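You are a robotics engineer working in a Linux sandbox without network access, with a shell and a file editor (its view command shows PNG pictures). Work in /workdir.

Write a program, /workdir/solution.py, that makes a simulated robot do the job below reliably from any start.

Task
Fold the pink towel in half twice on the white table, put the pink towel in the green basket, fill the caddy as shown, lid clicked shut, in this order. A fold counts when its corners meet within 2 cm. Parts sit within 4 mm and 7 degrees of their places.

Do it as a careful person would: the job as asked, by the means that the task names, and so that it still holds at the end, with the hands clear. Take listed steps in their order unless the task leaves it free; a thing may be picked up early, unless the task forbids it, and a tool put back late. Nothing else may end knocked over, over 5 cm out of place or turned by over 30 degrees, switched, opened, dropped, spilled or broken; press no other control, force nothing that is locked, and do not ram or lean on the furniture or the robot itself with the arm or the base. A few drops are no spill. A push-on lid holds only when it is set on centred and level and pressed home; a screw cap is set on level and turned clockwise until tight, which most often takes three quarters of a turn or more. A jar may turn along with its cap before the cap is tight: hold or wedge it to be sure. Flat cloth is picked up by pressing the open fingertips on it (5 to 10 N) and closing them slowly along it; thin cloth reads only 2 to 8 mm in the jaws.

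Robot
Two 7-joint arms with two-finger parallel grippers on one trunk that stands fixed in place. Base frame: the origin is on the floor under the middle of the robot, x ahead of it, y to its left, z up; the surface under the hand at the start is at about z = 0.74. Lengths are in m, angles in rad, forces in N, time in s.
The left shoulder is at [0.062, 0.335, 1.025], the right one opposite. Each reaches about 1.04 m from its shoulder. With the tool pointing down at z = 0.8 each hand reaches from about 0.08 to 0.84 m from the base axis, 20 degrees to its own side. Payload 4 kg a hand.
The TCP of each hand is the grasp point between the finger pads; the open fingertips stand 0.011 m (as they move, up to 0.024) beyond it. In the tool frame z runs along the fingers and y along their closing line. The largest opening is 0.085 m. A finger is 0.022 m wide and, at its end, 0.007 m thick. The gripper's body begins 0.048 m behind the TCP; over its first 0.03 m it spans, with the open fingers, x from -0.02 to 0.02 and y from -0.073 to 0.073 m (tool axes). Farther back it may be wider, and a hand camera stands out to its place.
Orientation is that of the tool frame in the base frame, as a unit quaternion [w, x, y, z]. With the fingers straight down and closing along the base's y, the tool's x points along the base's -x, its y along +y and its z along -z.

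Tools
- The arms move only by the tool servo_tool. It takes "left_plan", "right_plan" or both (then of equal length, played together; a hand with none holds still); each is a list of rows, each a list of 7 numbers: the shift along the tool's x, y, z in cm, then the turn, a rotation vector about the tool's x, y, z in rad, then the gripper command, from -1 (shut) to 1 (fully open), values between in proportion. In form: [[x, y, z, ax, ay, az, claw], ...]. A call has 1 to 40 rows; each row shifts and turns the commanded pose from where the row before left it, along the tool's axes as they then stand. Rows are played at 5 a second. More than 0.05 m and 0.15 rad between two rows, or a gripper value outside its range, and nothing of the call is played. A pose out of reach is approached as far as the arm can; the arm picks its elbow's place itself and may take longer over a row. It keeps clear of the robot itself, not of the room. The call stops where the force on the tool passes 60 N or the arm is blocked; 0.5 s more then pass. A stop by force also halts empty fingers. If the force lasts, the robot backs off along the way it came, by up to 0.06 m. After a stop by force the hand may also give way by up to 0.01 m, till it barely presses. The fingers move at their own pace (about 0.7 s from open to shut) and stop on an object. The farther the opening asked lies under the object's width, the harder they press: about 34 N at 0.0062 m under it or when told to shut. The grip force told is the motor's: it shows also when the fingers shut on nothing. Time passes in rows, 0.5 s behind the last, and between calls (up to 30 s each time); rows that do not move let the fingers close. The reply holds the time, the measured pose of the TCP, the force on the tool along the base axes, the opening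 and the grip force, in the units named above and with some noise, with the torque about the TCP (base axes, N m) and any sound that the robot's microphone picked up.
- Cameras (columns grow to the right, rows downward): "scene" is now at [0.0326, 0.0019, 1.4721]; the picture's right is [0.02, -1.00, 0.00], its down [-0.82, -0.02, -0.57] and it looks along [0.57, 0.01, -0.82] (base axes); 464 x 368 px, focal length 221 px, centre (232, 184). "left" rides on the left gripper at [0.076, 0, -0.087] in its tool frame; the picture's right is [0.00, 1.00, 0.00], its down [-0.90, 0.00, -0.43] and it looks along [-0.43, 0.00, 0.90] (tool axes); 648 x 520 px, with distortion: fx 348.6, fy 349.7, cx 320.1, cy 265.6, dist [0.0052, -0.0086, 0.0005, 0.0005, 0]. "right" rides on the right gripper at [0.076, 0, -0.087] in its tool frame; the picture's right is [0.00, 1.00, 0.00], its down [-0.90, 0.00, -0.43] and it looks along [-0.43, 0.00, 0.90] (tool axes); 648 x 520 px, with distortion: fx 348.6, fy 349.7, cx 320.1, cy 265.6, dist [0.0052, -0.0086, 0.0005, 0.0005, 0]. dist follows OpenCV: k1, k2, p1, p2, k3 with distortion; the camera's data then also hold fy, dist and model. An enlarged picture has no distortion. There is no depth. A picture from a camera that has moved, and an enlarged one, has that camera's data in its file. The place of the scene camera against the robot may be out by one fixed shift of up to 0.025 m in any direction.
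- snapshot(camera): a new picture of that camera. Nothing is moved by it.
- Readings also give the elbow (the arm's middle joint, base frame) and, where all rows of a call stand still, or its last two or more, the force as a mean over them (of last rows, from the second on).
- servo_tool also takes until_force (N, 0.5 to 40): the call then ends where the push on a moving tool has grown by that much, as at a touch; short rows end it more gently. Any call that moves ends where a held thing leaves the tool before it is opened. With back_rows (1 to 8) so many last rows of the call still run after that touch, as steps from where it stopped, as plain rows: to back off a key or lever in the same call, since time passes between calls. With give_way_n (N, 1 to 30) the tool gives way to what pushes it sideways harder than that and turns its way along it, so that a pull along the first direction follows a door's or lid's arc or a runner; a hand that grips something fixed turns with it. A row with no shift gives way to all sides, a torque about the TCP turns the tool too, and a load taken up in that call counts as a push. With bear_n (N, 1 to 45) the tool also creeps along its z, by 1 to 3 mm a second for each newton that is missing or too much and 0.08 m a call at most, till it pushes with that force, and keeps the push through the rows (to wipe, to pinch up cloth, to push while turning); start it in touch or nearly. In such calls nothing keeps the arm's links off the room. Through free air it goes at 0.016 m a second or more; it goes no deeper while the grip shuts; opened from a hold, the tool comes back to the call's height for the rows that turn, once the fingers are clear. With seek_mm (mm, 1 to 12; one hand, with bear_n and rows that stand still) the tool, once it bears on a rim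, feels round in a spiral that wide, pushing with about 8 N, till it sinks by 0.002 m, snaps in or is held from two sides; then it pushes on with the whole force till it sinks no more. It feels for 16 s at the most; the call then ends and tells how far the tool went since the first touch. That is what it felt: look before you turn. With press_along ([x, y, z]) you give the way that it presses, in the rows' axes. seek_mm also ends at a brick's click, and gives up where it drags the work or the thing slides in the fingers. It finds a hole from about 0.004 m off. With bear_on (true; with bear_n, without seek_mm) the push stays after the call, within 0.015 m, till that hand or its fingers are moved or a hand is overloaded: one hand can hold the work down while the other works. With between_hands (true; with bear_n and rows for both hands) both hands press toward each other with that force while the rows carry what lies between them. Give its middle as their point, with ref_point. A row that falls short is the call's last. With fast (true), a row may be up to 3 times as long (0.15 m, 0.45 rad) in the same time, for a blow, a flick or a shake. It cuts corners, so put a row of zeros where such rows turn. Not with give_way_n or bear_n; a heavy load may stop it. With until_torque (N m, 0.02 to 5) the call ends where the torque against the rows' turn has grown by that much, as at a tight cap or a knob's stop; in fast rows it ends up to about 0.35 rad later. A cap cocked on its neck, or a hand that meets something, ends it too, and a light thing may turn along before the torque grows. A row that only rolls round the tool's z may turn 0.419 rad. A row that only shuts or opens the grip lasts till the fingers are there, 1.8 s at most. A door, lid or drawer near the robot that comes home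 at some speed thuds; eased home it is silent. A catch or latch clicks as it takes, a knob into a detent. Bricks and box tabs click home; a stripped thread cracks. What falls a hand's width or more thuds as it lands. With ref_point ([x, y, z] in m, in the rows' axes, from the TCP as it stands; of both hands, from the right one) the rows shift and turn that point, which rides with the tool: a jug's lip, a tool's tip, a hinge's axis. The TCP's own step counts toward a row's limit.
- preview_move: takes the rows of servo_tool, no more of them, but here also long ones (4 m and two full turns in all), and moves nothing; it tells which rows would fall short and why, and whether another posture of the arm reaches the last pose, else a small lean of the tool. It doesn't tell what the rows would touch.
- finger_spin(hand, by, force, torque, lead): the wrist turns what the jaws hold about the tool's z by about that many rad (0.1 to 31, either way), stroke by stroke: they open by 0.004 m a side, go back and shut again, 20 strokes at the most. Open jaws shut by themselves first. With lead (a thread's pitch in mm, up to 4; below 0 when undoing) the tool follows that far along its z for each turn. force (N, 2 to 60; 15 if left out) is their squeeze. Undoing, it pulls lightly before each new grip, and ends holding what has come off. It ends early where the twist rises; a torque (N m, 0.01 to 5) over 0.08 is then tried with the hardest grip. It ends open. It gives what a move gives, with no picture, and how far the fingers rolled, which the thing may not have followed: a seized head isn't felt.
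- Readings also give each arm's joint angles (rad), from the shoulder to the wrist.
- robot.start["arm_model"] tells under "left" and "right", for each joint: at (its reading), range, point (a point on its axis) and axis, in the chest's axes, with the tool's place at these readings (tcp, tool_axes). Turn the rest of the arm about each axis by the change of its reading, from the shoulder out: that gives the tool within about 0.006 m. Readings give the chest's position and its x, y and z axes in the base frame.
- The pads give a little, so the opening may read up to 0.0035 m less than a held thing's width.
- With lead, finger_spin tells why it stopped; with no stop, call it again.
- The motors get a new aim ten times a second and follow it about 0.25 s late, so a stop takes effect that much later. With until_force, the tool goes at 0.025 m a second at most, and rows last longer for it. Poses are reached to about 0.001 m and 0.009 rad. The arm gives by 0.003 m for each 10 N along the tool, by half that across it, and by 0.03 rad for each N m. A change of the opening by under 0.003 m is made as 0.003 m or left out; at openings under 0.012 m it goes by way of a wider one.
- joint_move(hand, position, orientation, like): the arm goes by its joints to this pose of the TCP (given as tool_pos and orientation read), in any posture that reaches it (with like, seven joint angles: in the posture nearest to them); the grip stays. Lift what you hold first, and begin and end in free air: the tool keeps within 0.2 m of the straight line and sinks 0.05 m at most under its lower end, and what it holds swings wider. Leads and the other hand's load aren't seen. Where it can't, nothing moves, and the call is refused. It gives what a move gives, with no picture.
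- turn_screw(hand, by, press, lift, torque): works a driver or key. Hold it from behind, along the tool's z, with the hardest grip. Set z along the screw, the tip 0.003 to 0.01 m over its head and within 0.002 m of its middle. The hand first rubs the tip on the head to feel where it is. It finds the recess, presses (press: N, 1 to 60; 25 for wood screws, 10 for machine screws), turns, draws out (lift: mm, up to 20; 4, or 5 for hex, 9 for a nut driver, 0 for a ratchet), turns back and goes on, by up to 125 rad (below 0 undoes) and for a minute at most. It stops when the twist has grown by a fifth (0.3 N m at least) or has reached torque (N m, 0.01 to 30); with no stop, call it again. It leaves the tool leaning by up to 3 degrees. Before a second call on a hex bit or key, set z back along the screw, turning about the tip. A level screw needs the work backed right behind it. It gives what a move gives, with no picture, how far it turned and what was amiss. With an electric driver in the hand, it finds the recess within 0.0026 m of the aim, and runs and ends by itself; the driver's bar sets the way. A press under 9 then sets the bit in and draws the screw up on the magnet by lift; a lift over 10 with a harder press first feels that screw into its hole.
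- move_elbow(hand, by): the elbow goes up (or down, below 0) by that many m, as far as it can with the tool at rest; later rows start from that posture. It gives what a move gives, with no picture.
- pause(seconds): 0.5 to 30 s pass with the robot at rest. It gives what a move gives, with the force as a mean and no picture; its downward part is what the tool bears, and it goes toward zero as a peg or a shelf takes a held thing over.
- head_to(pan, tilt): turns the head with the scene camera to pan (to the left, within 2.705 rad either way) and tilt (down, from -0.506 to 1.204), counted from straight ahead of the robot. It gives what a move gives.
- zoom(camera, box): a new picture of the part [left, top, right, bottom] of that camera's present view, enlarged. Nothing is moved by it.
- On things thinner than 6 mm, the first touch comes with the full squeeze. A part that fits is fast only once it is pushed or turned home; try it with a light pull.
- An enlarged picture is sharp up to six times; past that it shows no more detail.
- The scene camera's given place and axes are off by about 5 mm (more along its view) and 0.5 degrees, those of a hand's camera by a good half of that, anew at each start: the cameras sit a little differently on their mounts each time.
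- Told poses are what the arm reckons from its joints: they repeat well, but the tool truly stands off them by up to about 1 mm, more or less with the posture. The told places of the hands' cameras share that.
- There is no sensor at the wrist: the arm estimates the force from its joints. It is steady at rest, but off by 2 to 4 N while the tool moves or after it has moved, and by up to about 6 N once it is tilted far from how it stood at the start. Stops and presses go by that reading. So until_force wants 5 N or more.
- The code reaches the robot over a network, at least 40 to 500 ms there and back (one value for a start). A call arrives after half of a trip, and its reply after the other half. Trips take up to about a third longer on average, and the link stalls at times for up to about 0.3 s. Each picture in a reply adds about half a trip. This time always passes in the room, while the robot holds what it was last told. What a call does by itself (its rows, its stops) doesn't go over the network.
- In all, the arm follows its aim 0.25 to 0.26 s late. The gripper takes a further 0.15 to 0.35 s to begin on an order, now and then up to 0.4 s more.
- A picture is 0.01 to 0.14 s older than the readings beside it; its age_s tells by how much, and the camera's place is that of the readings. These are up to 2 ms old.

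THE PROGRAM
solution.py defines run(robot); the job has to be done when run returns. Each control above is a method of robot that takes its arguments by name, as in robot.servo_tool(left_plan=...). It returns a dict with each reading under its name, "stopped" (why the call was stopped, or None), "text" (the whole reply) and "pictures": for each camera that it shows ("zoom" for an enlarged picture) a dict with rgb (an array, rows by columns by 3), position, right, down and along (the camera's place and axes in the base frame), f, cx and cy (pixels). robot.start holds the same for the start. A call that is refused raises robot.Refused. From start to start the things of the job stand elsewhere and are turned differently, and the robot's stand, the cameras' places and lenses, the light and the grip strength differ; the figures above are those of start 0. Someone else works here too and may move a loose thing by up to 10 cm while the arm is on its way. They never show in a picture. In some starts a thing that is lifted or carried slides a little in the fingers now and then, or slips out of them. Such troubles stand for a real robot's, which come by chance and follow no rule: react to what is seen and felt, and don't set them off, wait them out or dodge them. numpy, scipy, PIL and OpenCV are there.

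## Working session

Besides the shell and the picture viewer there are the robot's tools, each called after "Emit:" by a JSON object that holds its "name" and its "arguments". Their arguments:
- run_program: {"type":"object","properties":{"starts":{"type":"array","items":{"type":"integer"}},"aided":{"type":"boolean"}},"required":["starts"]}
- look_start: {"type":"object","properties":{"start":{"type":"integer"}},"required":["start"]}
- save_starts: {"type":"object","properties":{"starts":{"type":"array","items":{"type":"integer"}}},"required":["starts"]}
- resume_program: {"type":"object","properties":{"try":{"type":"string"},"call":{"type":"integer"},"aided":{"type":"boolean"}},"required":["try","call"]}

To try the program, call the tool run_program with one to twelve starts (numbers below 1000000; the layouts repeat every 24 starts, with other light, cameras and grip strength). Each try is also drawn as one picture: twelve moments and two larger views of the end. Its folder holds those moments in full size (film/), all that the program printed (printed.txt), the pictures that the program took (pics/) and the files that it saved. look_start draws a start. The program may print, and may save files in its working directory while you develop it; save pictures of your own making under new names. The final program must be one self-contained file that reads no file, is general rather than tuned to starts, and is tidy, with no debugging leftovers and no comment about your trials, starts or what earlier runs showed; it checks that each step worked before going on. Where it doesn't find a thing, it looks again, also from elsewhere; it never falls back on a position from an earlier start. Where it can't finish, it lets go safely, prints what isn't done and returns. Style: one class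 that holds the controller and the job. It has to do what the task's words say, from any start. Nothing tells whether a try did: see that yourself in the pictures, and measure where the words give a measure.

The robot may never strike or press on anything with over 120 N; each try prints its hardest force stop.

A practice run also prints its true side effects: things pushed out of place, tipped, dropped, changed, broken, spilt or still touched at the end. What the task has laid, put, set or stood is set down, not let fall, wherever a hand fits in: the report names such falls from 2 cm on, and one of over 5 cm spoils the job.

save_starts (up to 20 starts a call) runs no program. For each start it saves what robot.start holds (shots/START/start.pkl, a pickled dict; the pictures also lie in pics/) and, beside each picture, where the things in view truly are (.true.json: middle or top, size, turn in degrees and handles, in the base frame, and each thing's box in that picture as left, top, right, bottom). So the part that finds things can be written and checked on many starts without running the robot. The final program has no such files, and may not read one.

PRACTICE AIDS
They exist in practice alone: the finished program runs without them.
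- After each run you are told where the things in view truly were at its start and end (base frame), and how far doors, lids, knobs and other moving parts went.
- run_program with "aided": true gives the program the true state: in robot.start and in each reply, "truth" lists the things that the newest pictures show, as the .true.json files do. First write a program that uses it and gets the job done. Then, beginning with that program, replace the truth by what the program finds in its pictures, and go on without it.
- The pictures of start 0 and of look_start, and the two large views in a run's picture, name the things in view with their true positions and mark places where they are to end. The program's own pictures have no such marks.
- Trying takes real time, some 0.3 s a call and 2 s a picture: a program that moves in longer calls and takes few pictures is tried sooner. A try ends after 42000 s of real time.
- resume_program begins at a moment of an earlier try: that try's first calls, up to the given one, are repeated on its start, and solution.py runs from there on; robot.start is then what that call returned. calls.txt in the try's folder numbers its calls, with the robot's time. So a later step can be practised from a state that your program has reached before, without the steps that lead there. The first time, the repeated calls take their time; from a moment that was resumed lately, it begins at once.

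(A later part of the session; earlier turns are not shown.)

```bash
cd /workdir; for s in 5 19 13 2; do echo "=== $s"; grep -E '##|FINAL|!!|again|rect' runs/073_start$s/log.txt | cut -c1-260; done
```

```text
=== 5
[75 200s r1658]    !! carry RuntimeError('the towel slipped')
[75 200s r1658]   !! hang_and_lay RuntimeError('the towel slipped')
[75 200s r1658]  !! spread_out RuntimeError('the towel slipped')
[105 282s r2308]  !! spread_out RuntimeError('the towel did not open into a triangle')
[126 342s r2648]     !! carry RuntimeError('the towel slipped')
[126 342s r2648]    !! lift_by RuntimeError('the towel slipped')
[223 666s r4740]  rectangle ([0.2718 0.1892] [0.2567 -0.0683] [0.5941 -0.0882] [0.6092 0.1694]) sides [0.338 0.258 0.338 0.258]
[223 666s r4740]  ## flat [0.278 0.191 0.749] [0.608 0.17 0.743] [0.594 -0.088 0.746] [0.257 -0.057 0.745]
[223 666s r4740]  ## parity 2
[223 666s r4740]  ## rect seen-true [-6 -2] [1 -1] [0 -0] [-0 -11] sides [338 258 338 258]
[231 701s r4909]   !! carry RuntimeError('the towel could not be carried: stopped in row 1 (right hand): the arm was blocked (forearm on the other arm); the commanded pose is now the measured one')
[231 701s r4909]  !! fold RuntimeError('the towel could not be carried: stopped in row 1 (right hand): the arm was blocked (forearm on the other arm); the commanded pose is now the measured one')
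[261 798s r5693]  !! opposite_corner SystemError('enough')
[261 798s r5693]  ## towel given up
[510 1266s r6967]   !! pick RuntimeError('the toothpaste could not be gripped')
[510 1266s r6967]  !! fill RuntimeError('the toothpaste could not be gripped')
[514 1273s r6982]  FINAL dish err[-0.8 0.1 -0.2] yaw-0 tilt0.0/0
[514 1273s r6982]  FINAL soap err[-0.8 0.1 0.5] yaw-0 tilt0.0/0
[514 1273s r6982]  FINAL lid err[-0.8 0.1 0.5] yaw-0 tilt0.0/0
[514 1273s r6982]  FINAL mug err[0.1 0.2 -0] yaw-12 tilt0.0/0
=== 19
[103 254s r2002]  rectangle ([0.3268 0.1917] [0.3213 -0.0663] [0.6593 -0.0734] [0.6647 0.1846]) sides [0.338 0.258 0.338 0.258]
[103 254s r2002]  ## flat [0.331 0.197 0.75] [0.66 0.184 0.743] [0.654 -0.075 0.747] [0.318 -0.052 0.747]
[103 254s r2002]  ## parity 2
[103 254s r2002]  ## rect seen-true [-4 -5] [5 1] [5 2] [3 -14] sides [338 258 338 258]
[113 292s r2204]   !! carry RuntimeError('the towel could not be carried: a hand fell short')
[113 292s r2204]  !! fold RuntimeError('the towel could not be carried: a hand fell short')
[173 483s r3767]   !! hang_and_lay RuntimeError('the towel does not come to lie flat')
[173 483s r3767]  !! spread_out RuntimeError('the towel does not come to lie flat')
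[206 576s r4712]   !! hang_and_lay RuntimeError('the towel does not come to lie flat')
[206 576s r4712]  !! spread_out RuntimeError('the towel does not come to lie flat')
[266 750s r5989]  rectangle ([0.3271 0.1891] [0.3202 -0.0688] [0.6581 -0.0778] [0.6649 0.1801]) sides [0.338 0.258 0.338 0.258]
[266 750s r5989]  ## flat [0.332 0.194 0.748] [0.661 0.18 0.743] [0.653 -0.08 0.747] [0.317 -0.054 0.742]
[266 750s r5989]  ## parity 2
[266 750s r5989]  ## rect seen-true [-5 -5] [4 0] [5 2] [3 -15] sides [338 258 338 258]
[276 786s r6244]   !! carry RuntimeError('the towel could not be carried: a hand fell short')
[276 786s r6244]  !! fold RuntimeError('the towel could not be carried: a hand fell short')
[276 786s r6244]  ## towel given up
[537 1229s r7525]  FINAL dish err[1.8 1.5 -0.2] yaw0 tilt0.0/0
[537 1229s r7525]  FINAL soap err[1.8 -0.5 0.5] yaw0 tilt0.0/0
[537 1229s r7525]  FINAL lid err[1.8 1.5 0.5] yaw0 tilt0.0/0
[537 1229s r7525]  FINAL mug err[0.4 0.6 -0] yaw45 tilt0.0/0
[537 1229s r7525]  FINAL tube err[1.8 0.6 -0] yaw-1 tilt0.0/0
[537 1229s r7525]  FINAL comb err[-0.9 -0 0] yaw0 tilt0.0/1
[537 1229s r7525]  FINAL brush err[5.6 1.4 0] yaw-2 tilt0.0/2
=== 13
[130 324s r2092]  rectangle ([0.3746 0.2245] [0.3815 -0.0334] [0.7194 -0.0243] [0.7124 0.2336]) sides [0.338 0.258 0.338 0.258]
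[130 324s r2092]  ## flat [0.387 0.232 0.753] [0.658 0.212 0.743] [0.718 -0.026 0.748] [0.382 -0.014 0.749]
[130 324s r2092]  ## parity 2
[130 324s r2092]  ## rect seen-true [-12 -7] [54 22] [1 2] [-1 -19] sides [338 258 338 258]
[157 432s r2543]  rectangle ([0.4124 0.1592] [0.4398 -0.0136] [0.6976 0.0272] [0.6702 0.2]) sides [0.261 0.175 0.261 0.175]
[157 432s r2543]  ## fold1 D-A [-3 -6 3] C-B [-5 -6 11] AB 254
[157 432s r2543]  ## rect seen-true [-2 -8] [1 -2] [-4 -5] [-9 -11] sides [261 175 261 175]
[175 494s r2882]  !! rectangle RuntimeError('the towel does not lie as an even rectangle')
[175 494s r2882]  ## fold2 gap 0.0848 A [90 -48 -180] A-D [29 19 -11]=35 B-C [10 7 5]=12 B-A [-28 -18 5]=33 C-D [-9 -6 -11]=11 spread 45
[269 777s r5003]  rectangle ([0.3669 0.2135] [0.379 -0.0442] [0.7166 -0.0284] [0.7046 0.2293]) sides [0.338 0.258 0.338 0.258]
[269 777s r5003]  ## flat [0.388 0.227 0.765] [0.703 0.227 0.744] [0.714 -0.031 0.747] [0.379 -0.008 0.746]
[269 777s r5003]  ## parity 0
[269 777s r5003]  ## rect seen-true [-21 -13] [2 2] [3 3] [-0 -36] sides [338 258 338 258]
[297 880s r5467]  rectangle ([0.4157 0.1706] [0.4344 -0.0035] [0.6939 0.0243] [0.6753 0.1983]) sides [0.261 0.175 0.261 0.175]
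[297 880s r5467]  ## fold1 D-A [-12 9 9] C-B [-14 15 12] AB 252
[297 880s r5467]  ## rect seen-true [-5 -2] [7 -11] [0 -19] [-14 -4] sides [261 175 261 175]
[319 955s r5948]  rectangle ([0.5035 0.1832] [0.5047 0.0082] [0.6377 0.0091] [0.6365 0.1841]) sides [0.133 0.175 0.133 0.175]
[319 955s r5948]  ## fold2 gap 0.0852 A [52 -112 -165] A-D [31 11 -3]=33 B-C [12 -10 1]=16 B-A [-4 -5 -14]=6 C-D [15 16 -18]=22 spread 33
[319 955s r5948]  ## rect seen-true [-12 -13] [19 -2] [4 -18] [-8 -8] sides [133 175 133 175]
[343 1013s r6427]  ## basket gap 0.0852 A [-4 -70 -104] A-D [25 12 -9]=28 B-C [17 -6 0]=18 B-A [-5 -6 -10]=8 C-D [3 12 -19]=12 spread 28
[580 1460s r7454]    !! close_in RuntimeError('the comb does not stand where it can be seen')
[580 1460s r7454]   !! pick RuntimeError('the comb does not stand where it can be seen')
[580 1460s r7454]  !! fill RuntimeError('the comb does not stand where it can be seen')
[582 1464s r7464]  FINAL dish err[0.7 0.5 -0.2] yaw-0 tilt0.0/0
[582 1464s r7464]  FINAL soap err[0.7 -0.5 0.5] yaw-0 tilt0.0/0
[582 1464s r7464]  FINAL lid err[0.7 0.5 0.5] yaw-0 tilt0.0/0
[582 1464s r7464]  FINAL mug err[-0.8 0.6 -0] yaw42 tilt0.0/0
[582 1464s r7464]  FINAL tube err[-2.1 0.6 -0] yaw-0 tilt0.0/0
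=== 2
[129 299s r2042]  rectangle ([0.2932 0.2164] [0.2862 -0.0415] [0.624 -0.0507] [0.6311 0.2072]) sides [0.338 0.258 0.338 0.258]
[129 299s r2042]  ## flat [0.299 0.219 0.748] [0.627 0.207 0.743] [0.622 -0.051 0.747] [0.286 -0.034 0.749]
[129 299s r2042]  ## parity 2
[129 299s r2042]  ## rect seen-true [-6 -3] [4 0] [2 0] [0 -7] sides [338 258 338 258]
[139 339s r2256]   !! carry RuntimeError('the towel could not be carried: a hand fell short')
[139 339s r2256]  !! fold RuntimeError('the towel could not be carried: a hand fell short')
[222 572s r3890]  rectangle ([0.2899 0.2217] [0.2772 -0.0359] [0.6148 -0.0526] [0.6275 0.2051]) sides [0.338 0.258 0.338 0.258]
[222 572s r3890]  ## flat [0.294 0.218 0.743] [0.624 0.206 0.744] [0.612 -0.052 0.746] [0.279 -0.031 0.743]
[222 572s r3890]  ## parity 3
[222 572s r3890]  ## rect seen-true [-4 4] [4 -1] [3 -1] [-2 -5] sides [338 258 338 258]
[232 614s r4172]   !! carry RuntimeError('the towel could not be carried: a hand fell short')
[232 614s r4172]  !! fold RuntimeError('the towel could not be carried: a hand fell short')
[285 777s r5551]   !! hang_and_lay RuntimeError('the towel does not come to lie flat')
[285 777s r5551]  !! spread_out RuntimeError('the towel does not come to lie flat')
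[285 777s r5551]  ## towel given up
[534 1162s r6889]  FINAL dish err[0.5 -0.2 -0.2] yaw0 tilt0.0/0
[534 1162s r6889]  FINAL soap err[0.5 -0.2 0.5] yaw0 tilt0.0/0
[534 1162s r6889]  FINAL lid err[0.5 -0.2 0.5] yaw0 tilt0.0/0
[534 1162s r6889]  FINAL mug err[1.6 -0.1 -0] yaw73 tilt0.0/0
[534 1162s r6889]  FINAL tube err[1.6 -1.1 -0] yaw0 tilt0.0/0
[534 1162s r6889]  FINAL comb err[1.7 -1.9 0] yaw-1 tilt0.0/1
[534 1162s r6889]  FINAL brush err[2.2 -1.2 0] yaw-1 tilt0.0/0
```

```bash
cd /workdir; cat src/e_towel.py
```

```text
    # ------------------------------------------------------------------ the towel

    def in_lane(self, ahead, aside=0.0):
        return np.array([self.lane.front + ahead, self.lane.middle[1] + aside])

    def see_towel(self, z=CLOTH_Z):
        """The towel's outline and corners in a new picture of the scene camera; it looks further afield if need be."""
        for half in (0.26, 0.5):
            self.view = self.overview(self.lane.middle, half)
            outline, corners = towel_in(self.view, self.lane.middle, half + 0.06, z)
            if outline is not None and area(outline) > 0.008 and np.abs(outline.mean(0) - self.lane.middle).max() < half:
                return outline, corners
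        raise RuntimeError("the towel is not to be seen")

    def cloth_pose(self, hand, tips, inward, lean=0.15):
        """A waypoint of a hand that holds a corner, from which the cloth runs towards the heading inward."""
        return self.reaching(hand, tips, inward + self.facing[hand], lean * way(inward))

    def edge_poses(self, middle, z, span, inward=0.0, splay=math.pi / 4):
        """Waypoints of both hands with an edge between them, from which the cloth runs towards the heading inward."""
        return {hand: self.cloth_pose(hand, at(middle + SIDE[hand] * span / 2 * across(way(inward)), z),
                                      inward - SIDE[hand] * max(splay, 0.4 * self.facing[hand])) for hand in HANDS}

    def holds(self, hand):
        return self.opening[hand] == 0 and self.gap(hand) > HELD_GAP

    def carry(self, waypoints, step=0.035):
        """Leads the hands that hold the towel through waypoints, each given by hand, and checks their hold."""
        stop = self.follow({hand: [waypoint[hand] for waypoint in waypoints] for hand in waypoints[0]}, step)
        if not all(self.holds(hand) for hand in waypoints[0]):
            raise RuntimeError("the towel slipped")
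        if stop:
            raise RuntimeError(f"the towel could not be carried: {stop}")

    def let_go(self, *hands, width=0.05):
        """Opens the hands slowly, one after the other, and lifts them off the cloth."""
        for hand in hands:
            place = self.pose(hand)[0]
            self.follow({hand: [(place + 2e-4 * (1 + row) * UP, None, max(opening, self.gap(hand)))
                                for row, opening in enumerate(np.arange(0.012, width + 0.001, 0.005))]}, rest=1)
        self.follow({hand: [(self.pose(hand)[0] + 0.06 * UP, None, None)] for hand in hands}, step=0.025)

    def astride(self, hand, corner, grab, height):
        """A waypoint with the open fingers on both sides of a corner, turned against it no more than the arm needs."""
        spot = corner.tip + grab.bite * corner.inward
        for angle in (0.0, 0.2, -0.2, 0.4, -0.4, 0.6, -0.6, 0.0):
            inward = way(heading(corner.inward) + angle)
            place, axes, _ = self.reaching(hand, at(spot, TABLE_Z), heading(inward) + self.facing[hand],
                                           grab.leans[hand] * inward, grab.width, inward)
            tilt = axes[:2, 2] @ inward
            if self.posture(hand, place, axes)[1] <= 0 and abs(tilt) < 0.6:
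                break
        tips = at(spot + 0.03 * max(tilt, 0) * inward, grab.depth + 0.011 * abs(tilt))
        if height:
            return self.reaching(hand, tips + height * UP, *yaw_and_lean(axes), grab.width)
        return tips - fingertip(grab.width) * axes[:, 2], axes, grab.width

    def seen_anew(self, hand, corner, z):
        """The corner as the hand's own camera shows it."""
        def unlike(other):
            return np.linalg.norm(other.tip - corner.tip) + 0.05 * np.linalg.norm(other.inward - corner.inward)

        found = towel_in(self.picture(hand), corner.tip, 0.17, z)[1]
        if not found or min(map(unlike, found)) > 0.13:
            raise RuntimeError("the towel's corner is gone")
        return min(found, key=unlike)

    def gather(self, hands, grab):
        """Shuts the fingers slowly along the table; two hands draw together by what they gather of their edge."""
        starts, width = {hand: self.pose(hand) for hand in hands}, grab.width
        openings = [*np.arange(width - 0.005, 0.011, -0.005), 0.0, 0.0, 0.0]
        paths = {hand: [] for hand in hands}
        for hand, (place, axes) in starts.items():
            closer = grab.bite / 2 * unit((starts[OTHER[hand]][0] - place) * [1, 1, 0]) if len(hands) == 2 else np.zeros(3)
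            for lagging, opening in zip([width, width] + openings, openings):
                back = (fingertip(lagging) - fingertip(width)) * axes[:, 2] + 1e-4 * len(paths[hand]) * axes[:, 0]
                paths[hand].append((place - back + grab.ease * UP + closer * (1 - opening / width), None, opening))
        for first in range(0, len(openings), 6):
            self.follow({hand: path[first:first + 6] for hand, path in paths.items()}, rest=2 * (first + 6 >= len(openings)))

    def come_over(self, corners, grab):
        """Brings the hands over their corners from their own sides, so that the arms keep clear of each other."""
        for hand, corner in corners.items():
            place, axes, _ = self.astride(hand, corner, grab, 0.09)
            apart = 0.06 * unit(corner.tip - corners[OTHER[hand]].tip) if len(corners) == 2 else np.zeros(2)
            if hand == "right" and self.holds("left"):
                apart[1] -= np.clip(corner.tip[1] - self.lane.right - 0.1, 0, 0.15)
            self.swing(hand, place + at(apart, 0), axes)
            if apart[1] < -0.07:
                self.move(hand, place + at(apart, 0.03), axes)

    def take_corners(self, corners, grab, look=True):
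        """Takes a corner of the towel in each of the given hands, with as many layers as the grab is meant for."""
        self.come_over(corners, grab)
        grab = SimpleNamespace(**vars(grab))
        for attempt in range(3):
            for glance in range(3):
                self.follow({hand: [self.astride(hand, corner, grab, 0.09)] for hand, corner in corners.items()})
                before = corners
                corners = {hand: self.seen_anew(hand, corner, grab.level) if look else corner
                           for hand, corner in before.items()}
                errors = [corners[hand].tip - before[hand].tip for hand in corners]
                if look and attempt == glance == 0:
                    self.scene_errors += [self.scene_shift + error for error in errors if np.linalg.norm(error) < 0.04]
                    self.scene_shift = np.median(self.scene_errors or [self.scene_shift], axis=0)
                if np.linalg.norm(errors, axis=1).max() < 0.03:
                    break
            self.follow({hand: [self.astride(hand, corner, grab, 0.035)] for hand, corner in corners.items()})
            self.follow({hand: [self.astride(hand, corner, grab, 0)] for hand, corner in corners.items()},
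                        step=0.005, until_force=grab.force)
            if all(self.tips(hand)[2] < grab.ceiling for hand in corners):
                self.gather(list(corners), grab)
            gaps = [self.gap(hand) for hand in corners]
            least, most = grab.gaps if attempt < 2 else (HELD_GAP, 0.03)
            if least < min(gaps) and max(gaps) < most:
                self.bite.update({hand: grab.bite for hand in corners})
                return
            self.let_go(*corners, width=grab.width)
            if most < max(gaps) < 0.03:
                grab.ease += 0.003
            else:
                grab.ease, grab.bite, grab.width = grab.ease / 3, grab.bite + 0.004, min(grab.width + 0.008, 0.084)
        raise RuntimeError("the towel's corner could not be gripped")

    def lift_towel(self, hint=None):
        """Hangs the towel from the left hand, by its flattest corner at the front right or near a hinted place."""
        def doubt(corner):
            distance = corner.tip.sum() if hint is None else np.linalg.norm(corner.tip - hint)
            return corner.flaw / 0.0007 + abs(corner.angle - 1.54) / 0.2 + distance / 0.06

        tried = []
        for attempt in range(5):
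            self.park(*HANDS)
            outline, corners = self.see_towel()
            corners = [corner for corner in corners if all(math.dist(corner.tip, tip) > 0.03 for tip in tried)]
            try:
                if attempt >= 2 or not corners:
                    corner = SimpleNamespace(tip=outline.mean(0) + [0, GRABS["top"].bite], inward=way(-math.pi / 2))
                    return self.lift_by(corner, GRABS["top"], outline.mean(0), look=False)
                corner = min(corners, key=doubt)
                tried.append(corner.tip)
                return self.lift_by(corner, GRABS["first"], outline.mean(0))
            except RuntimeError as setback:
                print("Trying again:", setback)
                self.hands_free()
        raise RuntimeError("the towel could not be lifted")

    def lift_by(self, corner, grab, middle, look=True):
        grab = SimpleNamespace(**vars(grab))
        self.facing["left"] = math.pi * (abs(self.roll("left", at(corner.tip, 0.8), tool_axes(heading(corner.inward)))) > 2.55)
        while grab.bite < 0.05 and (corner.tip + grab.bite * corner.inward)[1] < self.lane.right + 0.02:
            grab.bite += 0.005
        self.take_corners({"left": corner}, grab, look)
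        self.hang_aside(middle)

    def hang_aside(self, middle):
        """Lifts the towel over its middle, and then out of the right hand's way."""
        tips, inward = self.tips("left"), yaw_and_lean(self.pose("left")[1])[0] - self.facing["left"]
        self.carry([{"left": self.cloth_pose("left", place, angle, 0.0)} for place, angle in (
            (at(tips[:2] + 0.3 * (middle - tips[:2]), max(tips[2], 0.87)), inward), (at(middle, 1.08), inward),
            (at(self.in_lane(0.08, 0.05), 1.19), -math.pi / 2), (at(self.in_lane(0.08, 0.22), 1.19), -math.pi / 2))],
            0.045)

    def trail(self, length):
        """Drags the towel, which hangs down that far, to the left over the table; gives its outline and its corners."""
        self.park("right")
        self.carry([{"left": self.cloth_pose("left", at(self.in_lane(0.12, aside * length - 0.11), TABLE_Z + up * length),
                                             -math.pi / 2, 0.0)}
                    for aside, up in ((0, 1.09), (0, 1), (0.27, 0.89), (0.89, 0.47))], 0.04)
        return self.see_towel()

    def opposite_corner(self, other_end):
        """Lays out the corner opposite the one by which the towel hangs; while it hangs by none, takes its other end."""
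        for _ in range(5):
            outline, corners = self.trail(HANGING_LENGTH)
            corners = sorted((corner for corner in corners if corner.angle < 2.0 and corner.tip[1] < self.lane.middle[1] + 0.1),
                             key=lambda corner: corner.tip[1])
            lengths = [math.dist(at(corner.tip, CLOTH_Z), self.tips("left")) + self.bite["left"] for corner in corners]
            if lengths and lengths[0] > max([0.36] + [length + 0.03 for length in lengths[1:]]) and not other_end:
                return corners[0]
            end, other_end = outline[np.argmin(outline[:, 1])], False
            if end[1] > self.lane.middle[1] + 0.04:
                length = math.dist(at(end, CLOTH_Z), self.tips("left")) + 0.03
                self.hang_aside(self.in_lane(0.12, 0.1))
                outline = self.trail(length)[0]
                end = outline[np.argmin(outline[:, 1])]
            self.carry([{"left": self.cloth_pose("left", at(self.tips("left")[:2] + [0, 0.03], 0.795), -math.pi / 2, 0.0)}])
            self.let_go("left")
            self.lift_towel(end)
        raise RuntimeError("the towel's opposite corner does not lie free")

    def hang_anew(self):
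        """After a setback, hangs the towel from the left hand again; a folded one by its top layer's corner."""
        if self.holds("right") or self.tips("right")[2] < TRAVEL_Z:
            self.follow({"right": [(None, None, max(0.04, self.gap("right")))]}, rest=2)
            self.shift("right", [-0.01, -0.05, 0.06], step=0.025)
        self.park("right")
        corner, self.stack = self.stack, None
        if self.holds("left"):
            self.hang_aside(self.in_lane(0.12))
        elif corner is not None:
            self.lift_by(corner, GRABS["top"], corner.tip + 0.1 * corner.inward, look=False)
        else:
            self.lift_towel()

    def spread_out(self, opposite):
        """From the towel hanging by one corner, by way of a triangle, to the towel lying open."""
        self.facing["right"] = 0.0
        self.take_corners({"right": opposite}, GRABS["single"])
        span = np.linalg.norm(TOWEL) - sum(self.bite.values()) - 0.004
        stations = [(0.11, 0.88, 0.82), (0.08, 0.99, 0.9), (-0.01, 0.975, 1), (0.01, 0.94, 1)]
        for _ in range(2):
            self.carry([self.edge_poses(self.in_lane(ahead, span / 2 - 0.15) + self.nearer(), z, share * span,
                                        splay=math.pi / 2)
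                        for ahead, z, share in stations + [(0.24, 0.8, 1), (0.26, 0.79, 1)]])
            hand, corner = self.upper_corner()
            if corner is not None:
                self.let_go(hand)
                self.facing[hand] = 0.0
                self.take_corners({hand: corner}, GRABS["single"])
                return self.hang_and_lay()
            edge = max(-0.1, 0.24 - self.lane.front - self.nearer()[0])
            stations = [(0.16, 0.99, 0.95), (edge, 0.99, 1), (edge, 0.925, 1), (0.0, 0.92, 1)]
        raise RuntimeError("the towel did not open into a triangle")

    def nearer(self):
        """By how much the triangle is laid off the lane, so that the right hand reaches its free corners."""
        arm = self.in_lane(0.13, 0.075) - self.shoulder["right"][:2]
        return -max(np.linalg.norm(arm) - 0.79, 0) * unit(arm)

    def upper_corner(self):
        """The hand at the end of the long edge of the triangle's upper flap, and that flap's free corner, if it shows."""
        found = [(0.005, None, None)]
        for corner, hand in itertools.product(self.see_towel()[1], HANDS):
            edge = self.tips(hand)[:2] - corner.tip
            lengths = [np.linalg.norm(self.tips(end)[:2] - corner.tip) + self.bite[end] for end in (hand, OTHER[hand])]
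            if np.abs(lengths - TOWEL + 0.015).sum() < 0.07:
                found.append((crease(self.view, corner.tip + 0.35 * edge, corner.tip + 0.65 * edge), hand, corner))
        return max(found, key=lambda candidate: candidate[0])[1:]

    def span(self):
        """How far apart the hands are when a short edge is straight between them."""
        return TOWEL[1] - 0.72 * sum(self.bite.values()) - 0.011

    def hang_and_lay(self):
        """Lifts the towel by the short edge between the hands and lays it down till it lies flat and free.

        Drawn away from the robot it shows its other edge; drawn back, the edge between the hands lies flat too.
        """
        def through(*stations):
            return [self.edge_poses(self.in_lane(ahead), z, self.span()) for ahead, z in stations]

        for _ in range(3):
            left, right = (self.tips(hand)[:2] for hand in HANDS)
            middle, inward = (left + right) / 2, heading(left - right) - math.pi / 2
            start = min(np.linalg.norm(left - right), self.span())
            self.carry([self.edge_poses(middle + 0.02 * way(inward), 0.83, start, inward),
                        self.edge_poses((middle + self.in_lane(0.15)) / 2, 0.96, start, inward / 2)]
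                       + through((0.12, 1.11), (-0.03, 1.11), (-0.02, 1.07), (0.285, 0.835)))
            left, right = self.near_corners()
            if left is not None and (left.tip[0] + right.tip[0]) / 2 < self.in_lane(0.085)[0]:
                break
        else:
            raise RuntimeError("the towel does not come to lie flat")
        self.carry(through((0.2, 0.97), (0.22, 1.1), (0.35, 1.1)))
        self.call("pause", seconds=1.0)
        self.carry(through((0.345, 1.07), (0.22, 0.985), (0.05, 0.83), (0.0, 0.768)), 0.03)
        self.let_go("right", "left")

    def near_corners(self):
        """The left and the right corner of the open towel's near edge, if that lies flat."""
        corners = self.see_towel()[1]
        left, right = (min((corner for corner in corners if abs(corner.angle - math.pi / 2) < 0.35
                            and corner.inward @ way(-SIDE[hand] * math.pi / 4) > 0.8),
                           key=lambda corner: corner.tip[0], default=None) for hand in HANDS)
        if left is None or right is None or abs(math.dist(left.tip, right.tip) - TOWEL[1]) > 0.025:
            return None, None
        return left, right

    def rectangle(self, middle, shape):
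        """The corners of the towel, which has to lie as a rectangle of that shape; counter-clockwise from the near left.

        It takes two pictures with the hand turned differently, so that the way its camera sits cancels out.
        """
        self.park("right")
        found, turns = [], []
        for yaw in (0.4, -math.pi / 2):
            picture = self.look("left", at(middle + [0.2 * shape.size[0], 0], shape.level), 0.16 + 0.7 * max(shape.size), yaw)
            fit, even = rectangle_in(picture, middle, shape)
            if not even:
                raise RuntimeError("the towel does not lie as an even rectangle")
            middle = fit[:2]
            found.append(fit)
            turns.append(np.exp(1j * yaw_and_lean(self.pose("left")[1])[0]))
        places = np.array(found)[:, :2] @ [1, 1j]
        middle = (places[0] * turns[1] - places[1] * turns[0]) / (turns[1] - turns[0])
        return placed(standing([middle.real, middle.imag], 0, np.mean(found, 0)[2]),
                      np.array([[-1, 1, 0], [-1, -1, 0], [1, -1, 0], [1, 1, 0]]) * at(shape.size / 2, 0))[:, :2]

    def fold(self, plan, corners):
        """Pinches the towel across its middle, lifts it so that both halves hang, and lays these down on each other.

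        They are drawn towards the robot as they come down. The fingers point along the table while the ends land, as
        far as the arms allow, so that the lower layers don't fall behind round a bend.
        """
        path = [self.crease_poses(plan, at(self.in_lane(plan.end + back * plan.hanging), 0.755 + up * plan.hanging),
                                  0.0, lean) for (back, up), lean in zip(LAYING, plan.leans)]
        bend = np.mean([math.atan2(-waypoint["left"][1][2, 2], waypoint["left"][1][0, 2]) for waypoint in path[1:3]])
        ahead = heading(corners[2:].mean(0) - corners[:2].mean(0))
        middle = corners.mean(0) + (plan.lead + LAG_PER_LEAN * bend) * way(ahead)
        self.facing, self.stack = {hand: 0.0 for hand in HANDS}, None
        outward = {hand: SIDE[hand] * across(way(ahead)) for hand in HANDS}
        self.take_corners({hand: SimpleNamespace(tip=middle + plan.aside * outward[hand], inward=outward[hand])
                           for hand in HANDS}, plan.grab, look=False)
        self.carry([self.crease_poses(plan, at(middle, z), ahead, 0.0) for z in (0.8, 0.78 + plan.hanging)] + path[:1], 0.02)
        self.call("pause", seconds=1.0)
        self.carry(path[1:], 0.02)
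        starts = {hand: self.pose(hand) for hand in HANDS}
        self.follow({hand: [(place + (0.006 + 1e-4 * row) * UP, None, self.gap(hand) + 0.022) for row in range(3)]
                     + [(place - 0.05 * axes[:, 2], None, None)] for hand, (place, axes) in starts.items()}, step=0.01)

    def crease_poses(self, plan, middle, ahead, lean):
        """Waypoints of the hands that hold a crease; their fingers point ahead by lean, or as far as the arms allow."""
        yaws = {hand: ahead + SIDE[hand] * math.pi / 2 for hand in HANDS}
        tips = {hand: middle + at(plan.aside * way(yaws[hand]), 0) for hand in HANDS}
        for lean in np.arange(lean, 0.0, -0.05):
            axes = {hand: tool_axes(yaws[hand], lean * way(ahead)) @ turn([0, plan.grab.leans[hand], 0]) for hand in HANDS}
            poses = {hand: (tips[hand] - fingertip(0) * axes[hand][:, 2], axes[hand], 0.0) for hand in HANDS}
            if max(self.posture(hand, *poses[hand][:2])[1] for hand in HANDS) <= 0:
                return poses
        return {hand: self.reaching(hand, tips[hand], yaw, plan.grab.leans[hand] * way(yaw), along=way(yaw))
                for hand, yaw in yaws.items()}

    def turn_round(self, middle):
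        """Turns the halved towel on the table by a quarter turn, under the open fingertips."""
        self.park("right")
        start = self.reaching("left", at(middle, 0.8), 0.0, opening=FULL_OPENING)
        self.swing("left", *start)
        self.move("left", *start)
        self.move("left", *self.reaching("left", at(middle, 0.747), 0.0, opening=FULL_OPENING), step=0.005, until_force=7)
        self.follow({"left": [self.reaching("left", self.tips("left"), -yaw, opening=FULL_OPENING)
                              for yaw in np.linspace(0, math.pi / 2, 17)[1:]]}, rest=1)
        self.shift("left", 0.05 * UP, step=0.015)

    def corner_view(self, corner):
        """A picture from straight above a corner of the folded towel."""
        place, axes, _ = self.reaching("left", at(corner.tip + [0, 0.075], 0.86), -math.pi / 2, opening=FULL_OPENING)
        self.swing("left", place, axes, FULL_OPENING)
        self.move("left", place, axes)
        return self.picture("left")

    def check_corners(self, corner, limit):
        """Finds the folded towel's open corner near a place, and checks that its layers meet there."""
        for _ in range(2):
            picture, before = self.corner_view(corner), corner.tip
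            for reach in (0.045, 0.015):
                ahead, over = way(heading(corner.inward) + math.pi / 4), way(heading(corner.inward) + 3 * math.pi / 4)
                left = border(picture, corner.tip + 0.01 * ahead, corner.tip + 0.1 * ahead, reach, 0.753)
                near = border(picture, corner.tip - 0.13 * over, corner.tip - 0.01 * over, reach, 0.753)
                if left is None or near is None:
                    raise RuntimeError("the folded towel's edges are not to be seen")
                ways = unit(left[1] - left[0]), unit(near[0] - near[1])
                along = np.linalg.solve(np.column_stack([ways[0], -ways[1]]), near[0] - left[0])[0]
                corner = SimpleNamespace(tip=left[0] + along * ways[0], inward=unit(ways[0] + ways[1]))
            if math.dist(corner.tip, before) < 0.02:
                break
        self.stack = corner
        return corner

    def fold_and_stow(self):
        """Folds the towel twice and lays it into the basket; after any setback it is hung up and spread out again."""
        self.lift_towel()
        self.move_caddy()
        unopened = 0
        for attempt in range(10):
            try:
                if attempt:
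                    self.hang_anew()
                unopened += 1
                self.spread_out(self.opposite_corner(other_end=unopened % 3 == 0))
                unopened = 0
                return self.fold_twice()
            except (RuntimeError, self.robot.Refused) as setback:
                print("Starting again with the towel:", setback)
        raise RuntimeError("the towel is not folded")

    def fold_twice(self):
        self.fold(FIRST_FOLD, self.rectangle(self.in_lane(0.16), OPEN))
        middle = self.in_lane(FIRST_FOLD.end + 0.072)
        self.turn_round(middle)
        corners = self.rectangle(middle, HALVED)
        self.stack = corner_at(corners, 2)
        self.fold(SECOND_FOLD, corners)
        self.stack = corner_at(self.rectangle(self.in_lane(SECOND_FOLD.end + 0.05), QUARTERED), 2)
        corner = self.check_corners(self.stack, 0.02)
        self.find_basket(self.basket[0])
        self.check_corners(self.put_in_basket(corner), 0.02)

    def put_in_basket(self, corner):
        """Carries the folded towel by its four corners and lays it into the basket; gives where these then lie."""
        middle, _, yaw = self.basket
        self.facing["left"], self.stack = math.pi, None
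        self.take_corners({"left": corner}, GRABS["stack"], look=False)
        tips, inward = self.tips("left"), yaw + 0.75 * math.pi
        end = placed(standing(middle, 0, yaw), [0.062, -0.07, 0])[:2] + self.bite["left"] * way(inward)
        self.carry([{"left": self.reaching("left", at(place, z), angle + math.pi)} for place, z, angle in (
            (tips[:2], 0.8, heading(corner.inward)), (tips[:2] + 0.04 * corner.inward, 0.95, inward),
            (end + 0.11 * way(inward), 0.95, inward), (end + 0.11 * way(inward), 0.9, inward),
            (end + 0.02 * way(inward), 0.8, inward), (end, tips[2] + 0.006, inward))], 0.025)
        self.let_go("left", width=GRABS["stack"].width)
        return SimpleNamespace(tip=end - self.bite["left"] * way(inward), inward=way(inward))
```

```bash
cd /workdir; cat src/b2_things.py
```

```text
def loft(rings):
    """Points round a convex body, from rings of (height, half length, half width, corner radius)."""
    angles = np.radians([quarter + step for quarter in (0, 90, 180, 270) for step in (0, 15, 30, 45, 60, 75, 90)])
    signs = np.repeat([[1, 1], [-1, 1], [-1, -1], [1, -1]], 7, axis=0)
    return np.vstack([np.column_stack([signs * [x - r, y - r] + r * np.column_stack([np.cos(angles), np.sin(angles)]),
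                                       np.full(len(angles), z)]) for z, x, y, r in rings])


def rounded_box(x, y, height, r):
    edge = [(0, r), (0.3 * r, 0.3 * r), (r, 0)]
    return loft([(z, x - inset, y - inset, r - inset) for rise, inset in edge for z in (rise, height - rise)])


def skin(thing):
    """Points close together all round a thing."""
    return np.vstack([np.linspace(piece, np.roll(piece, -1, 0), 12).reshape(-1, 3) for piece in thing.pieces])


def caddy_edges():
    """The edges of the caddy's top: points, the way from the top over the edge, and whether a hole lies there."""
    found = []
    for middle, half, hole in (((0, 0), CADDY[:2] / 2, 0), (PARTS["dish"].place, (0.0435, 0.0292), 0),
                               (PARTS["comb"].place, (0.0152, 0.0042), 1)):
        for side in (np.array([1, 0]), np.array([0, 1]), np.array([-1, 0]), np.array([0, -1])):
            length = abs(across(side) @ half) - 0.002
            for s in np.linspace(-length, length, int(length / (0.0015 if hole else 0.003)) + 1):
                found.append([*(middle + side * half + s * across(side)), CADDY[2], *(-side if hole else side), hole])
    for key, radius in (("mug", 0.0266), ("tube", 0.0162), ("brush", 0.0081)):
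        for angle in np.linspace(0, 2 * math.pi, 14 + int(700 * radius), endpoint=False):
            found.append([*(PARTS[key].place + radius * way(angle)), CADDY[2], *-way(angle), 1])
    found = np.array(found)
    return found[:, :3], np.column_stack([found[:, 3:5], np.zeros(len(found))]), found[:, 5] > 0


# Colours: the range of hue (degrees) and of saturation.
COLOURS = {"blue": (205, 226, 0.50, 2), "light blue": (172, 217, 0.17, 0.52), "yellow": (38, 66, 0.24, 2),
           "red": (-8, 10, 0.38, 2), "green": (95, 175, 0.22, 2), "brown": (7, 30, 0.22, 0.66),
           "orange": (14, 46, 0.36, 2), "pink": (-42, -7, 0.2, 0.7), "mint": (92, 178, 0.125, 2)}

# The parts in the leaflet's order, each in its own frame with the origin under its foot. pieces: convex bodies;
# core: points inside its coloured portion; cover: the share of its outline that has its colour; turns: the turns that
# leave it the same (0: all); place: where it goes in the caddy's frame; rim and seat: the heights over the table at
# which its foot goes in and comes to rest; grip: the height of the fingertips over its foot, and its width there;
# facing: the camera's heading against it; nestle: the side of its hole against which it is stood, if it can't stand.
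PARTS = {
    "dish": SimpleNamespace(
        name="soap dish", colour="blue", cover=1.0, turns=2, place=np.array([-0.0717, 0.0]),
        rim=0.036, seat=0.030, grip=0.0085, width=0.056, facing=0.0, nestle=0,
        pieces=[np.vstack([rounded_box(0.0422, 0.0277, 0.0135, 0.003), loft([(0.0195, 0.0394, 0.0249, 0.001)])])],
        core=[(x, y, 0.012) for x in (-0.036, -0.012, 0.012, 0.036) for y in (-0.022, 0, 0.022)]),
    "soap": SimpleNamespace(
        name="soap", colour="yellow", cover=1.0, turns=2, place=np.array([-0.0717, 0.0]),
        rim=0.0495, seat=0.034, grip=0.0165, width=0.04, facing=0.0, nestle=0,
        pieces=[rounded_box(0.034, 0.02, 0.027, 0.006)],
        core=[(x, y, 0.018) for x in (-0.029, 0, 0.029) for y in (-0.016, 0, 0.016)]),
    "lid": SimpleNamespace(
        name="lid", colour="light blue", cover=1.0, turns=2, place=np.array([-0.0717, 0.0]),
        rim=0.0495, seat=0.044, grip=0.005, width=0.056, facing=0.0, nestle=0,
        pieces=[rounded_box(0.0425, 0.028, 0.023, 0.0035)],
        core=[(x, y, 0.018) for x in (-0.037, -0.012, 0.012, 0.037) for y in (-0.023, 0, 0.023)]),
    "mug": SimpleNamespace(
        name="mug", colour="red", cover=1.0, turns=0, place=np.array([0.0092, 0.0]),
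        rim=0.036, seat=0.006, grip=0.055, width=0.056, facing=0.0, nestle=0,
        pieces=[loft([(z, r, r, r) for z, r in ((0, 0.022), (0.003, 0.0245), (0.088, 0.0285))])],
        core=[(*(0.021 * way(k * math.pi / 3)), z) for k in range(6) for z in (0.012, 0.078)]),
    "tube": SimpleNamespace(
        name="toothpaste", colour="mint", cover=0.36, turns=2, place=np.array([0.0642, 0.0]),
        rim=0.036, seat=0.006, grip=0.092, width=0.011, facing=0.0, nestle=0,
        pieces=[loft([(0, 0.0135, 0.0118, 0.011), (0.002, 0.015, 0.0132, 0.0125), (0.022, 0.015, 0.0132, 0.0125),
                      (0.043, 0.016, 0.0122, 0.0122), (0.061, 0.0175, 0.0104, 0.0104), (0.124, 0.0225, 0.001, 0.001)])],
        core=[(*(0.011 * way(k * math.pi / 2)), z) for k in range(4) for z in (0.008, 0.052)]
        + [(x, 0, 0.121) for x in (-0.018, -0.006, 0.006, 0.018)]),
    "comb": SimpleNamespace(
        name="comb", colour="brown", cover=0.8, turns=1, place=np.array([0.103, 0.020]),
        rim=0.036, seat=0.006, grip=0.117, width=0.006, facing=math.pi, nestle=1,
        pieces=[rounded_box(0.014, 0.003, 0.15, 0.002)],
        core=[(x, 0, z) for x in (-0.01, 0, 0.01) for z in (0.045, 0.08, 0.11, 0.143)]),
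    "brush": SimpleNamespace(
        name="toothbrush", colour="orange", cover=0.9, turns=1, place=np.array([0.1033, -0.018]),
        rim=0.036, seat=0.006, grip=0.146, width=0.011, facing=math.pi / 2, nestle=-1,
        pieces=[loft([(z, r, r, r) for z, r in ((0, 0.004), (0.004, 0.0065), (0.092, 0.0065), (0.126, 0.0028))]),
                loft([(z, 0.0028, 0.0028, 0.0028) for z in (0.126, 0.151)]),
                rounded_box(0.0054, 0.0028, 0.027, 0.002) + [0, 0, 0.151]],
        core=[(0, 0, z) for z in (0.05, 0.065, 0.08, 0.095, 0.11, 0.13, 0.145)]),
}
THINGS = {**PARTS, "caddy": SimpleNamespace(name="caddy", turns=2, grip=0.008, width=0.078, facing=0.0,
                                            pieces=[rounded_box(0.124, 0.039, 0.036, 0.001)])}
TABLE_Z = 0.74
TRAY_Z = 0.744
TRAY = np.array([0.24, 0.30])
DISH_ON_TRAY = np.array([-0.054, -0.095])
RIM_Z = 0.78
CLOTH_Z = 0.744
TOWEL = np.array([0.338, 0.258])
CADDY = np.array([0.248, 0.078, 0.036])
CADDY_EDGES = caddy_edges()

# Ways to take a corner of the towel: how far from its tip, with what opening and how leant the fingers come down,
# how deep and how hard, the height under which they have to get, how far they then ease off, the height at which its
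# outline lies, and the range of the gap between the shut fingers.
ACROSS = {"depth": 0.738, "force": 14, "ceiling": 0.77, "ease": 0.0, "level": CLOTH_Z, "gaps": (0.0013, 0.03),
          "leans": {"left": 0.15, "right": 0.15}}
GRABS = {name: SimpleNamespace(**{**ACROSS, **values}) for name, values in {
    "first": {"bite": 0.02, "width": 0.045, "depth": 0.7405, "leans": {"left": 0.0}},
    "top": {"bite": 0.04, "width": 0.036, "depth": 0.744, "force": 6, "ceiling": 0.82, "ease": 0.002,
            "gaps": (0.0013, 0.0062), "leans": {"left": 0.0}},
    "single": {"bite": 0.016, "width": 0.058},
    "one layer": {"bite": 0.0, "width": 0.045, "gaps": (0.002, 0.03), "leans": {"left": 0.0, "right": 0.0}},
    "two layers": {"bite": 0.0, "width": 0.06, "gaps": (0.008, 0.03), "leans": {"left": -0.2, "right": -0.2}},
    "stack": {"bite": 0.055, "width": 0.078, "ceiling": 0.79, "gaps": (0.013, 0.04), "leans": {"left": 0.0}}}.items()}
LANE_MARGINS = (0.042, 0.022)
HELD_GAP = 0.0013
HANGING_LENGTH = 0.405

# The towel's shapes: the size along x and y; the height of the outline; by what share of its area, and how far inward
# and outward, it may miss a rectangle; how much its near half, which the fingers may have creased, counts.
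OPEN = SimpleNamespace(size=TOWEL, level=CLOTH_Z, slack=0.16, play=(-0.014, 0.028), near_weight=0.05)
HALVED = SimpleNamespace(size=np.array([0.261, 0.175]), level=0.747, slack=0.12, play=(-0.014, 0.014), near_weight=1.0)
QUARTERED = SimpleNamespace(size=np.array([0.133, 0.175]), level=0.754, slack=0.18, play=(-0.018, 0.018), near_weight=1.0)

# The folds. aside: how far from the middle the hands pinch; lead: how far the pinch is shifted away from the robot,
# since the lower half falls behind as it is laid down; hanging: how far the halves hang down; leans: how the fingers
# point ahead on the way down; end: where in the lane the crease comes to lie.
FIRST_FOLD = SimpleNamespace(aside=0.085, grab=GRABS["one layer"], lead=0.002, hanging=0.155,
                             leans=(1.55, 1.55, 1.55, 1.3, 0.9, 0.7), end=0.08)
SECOND_FOLD = SimpleNamespace(aside=0.06, grab=GRABS["two layers"], lead=0.001, hanging=0.115,
                              leans=(1.55, 1.55, 1.5, 1.3, 1.0, 0.8), end=0.12)
LAYING = (1.48, 1.12), (1.42, 0.97), (0.97, 0.77), (0.58, 0.45), (0.2, 0.13), (0, 0)
LAG_PER_LEAN = 0.0045
```

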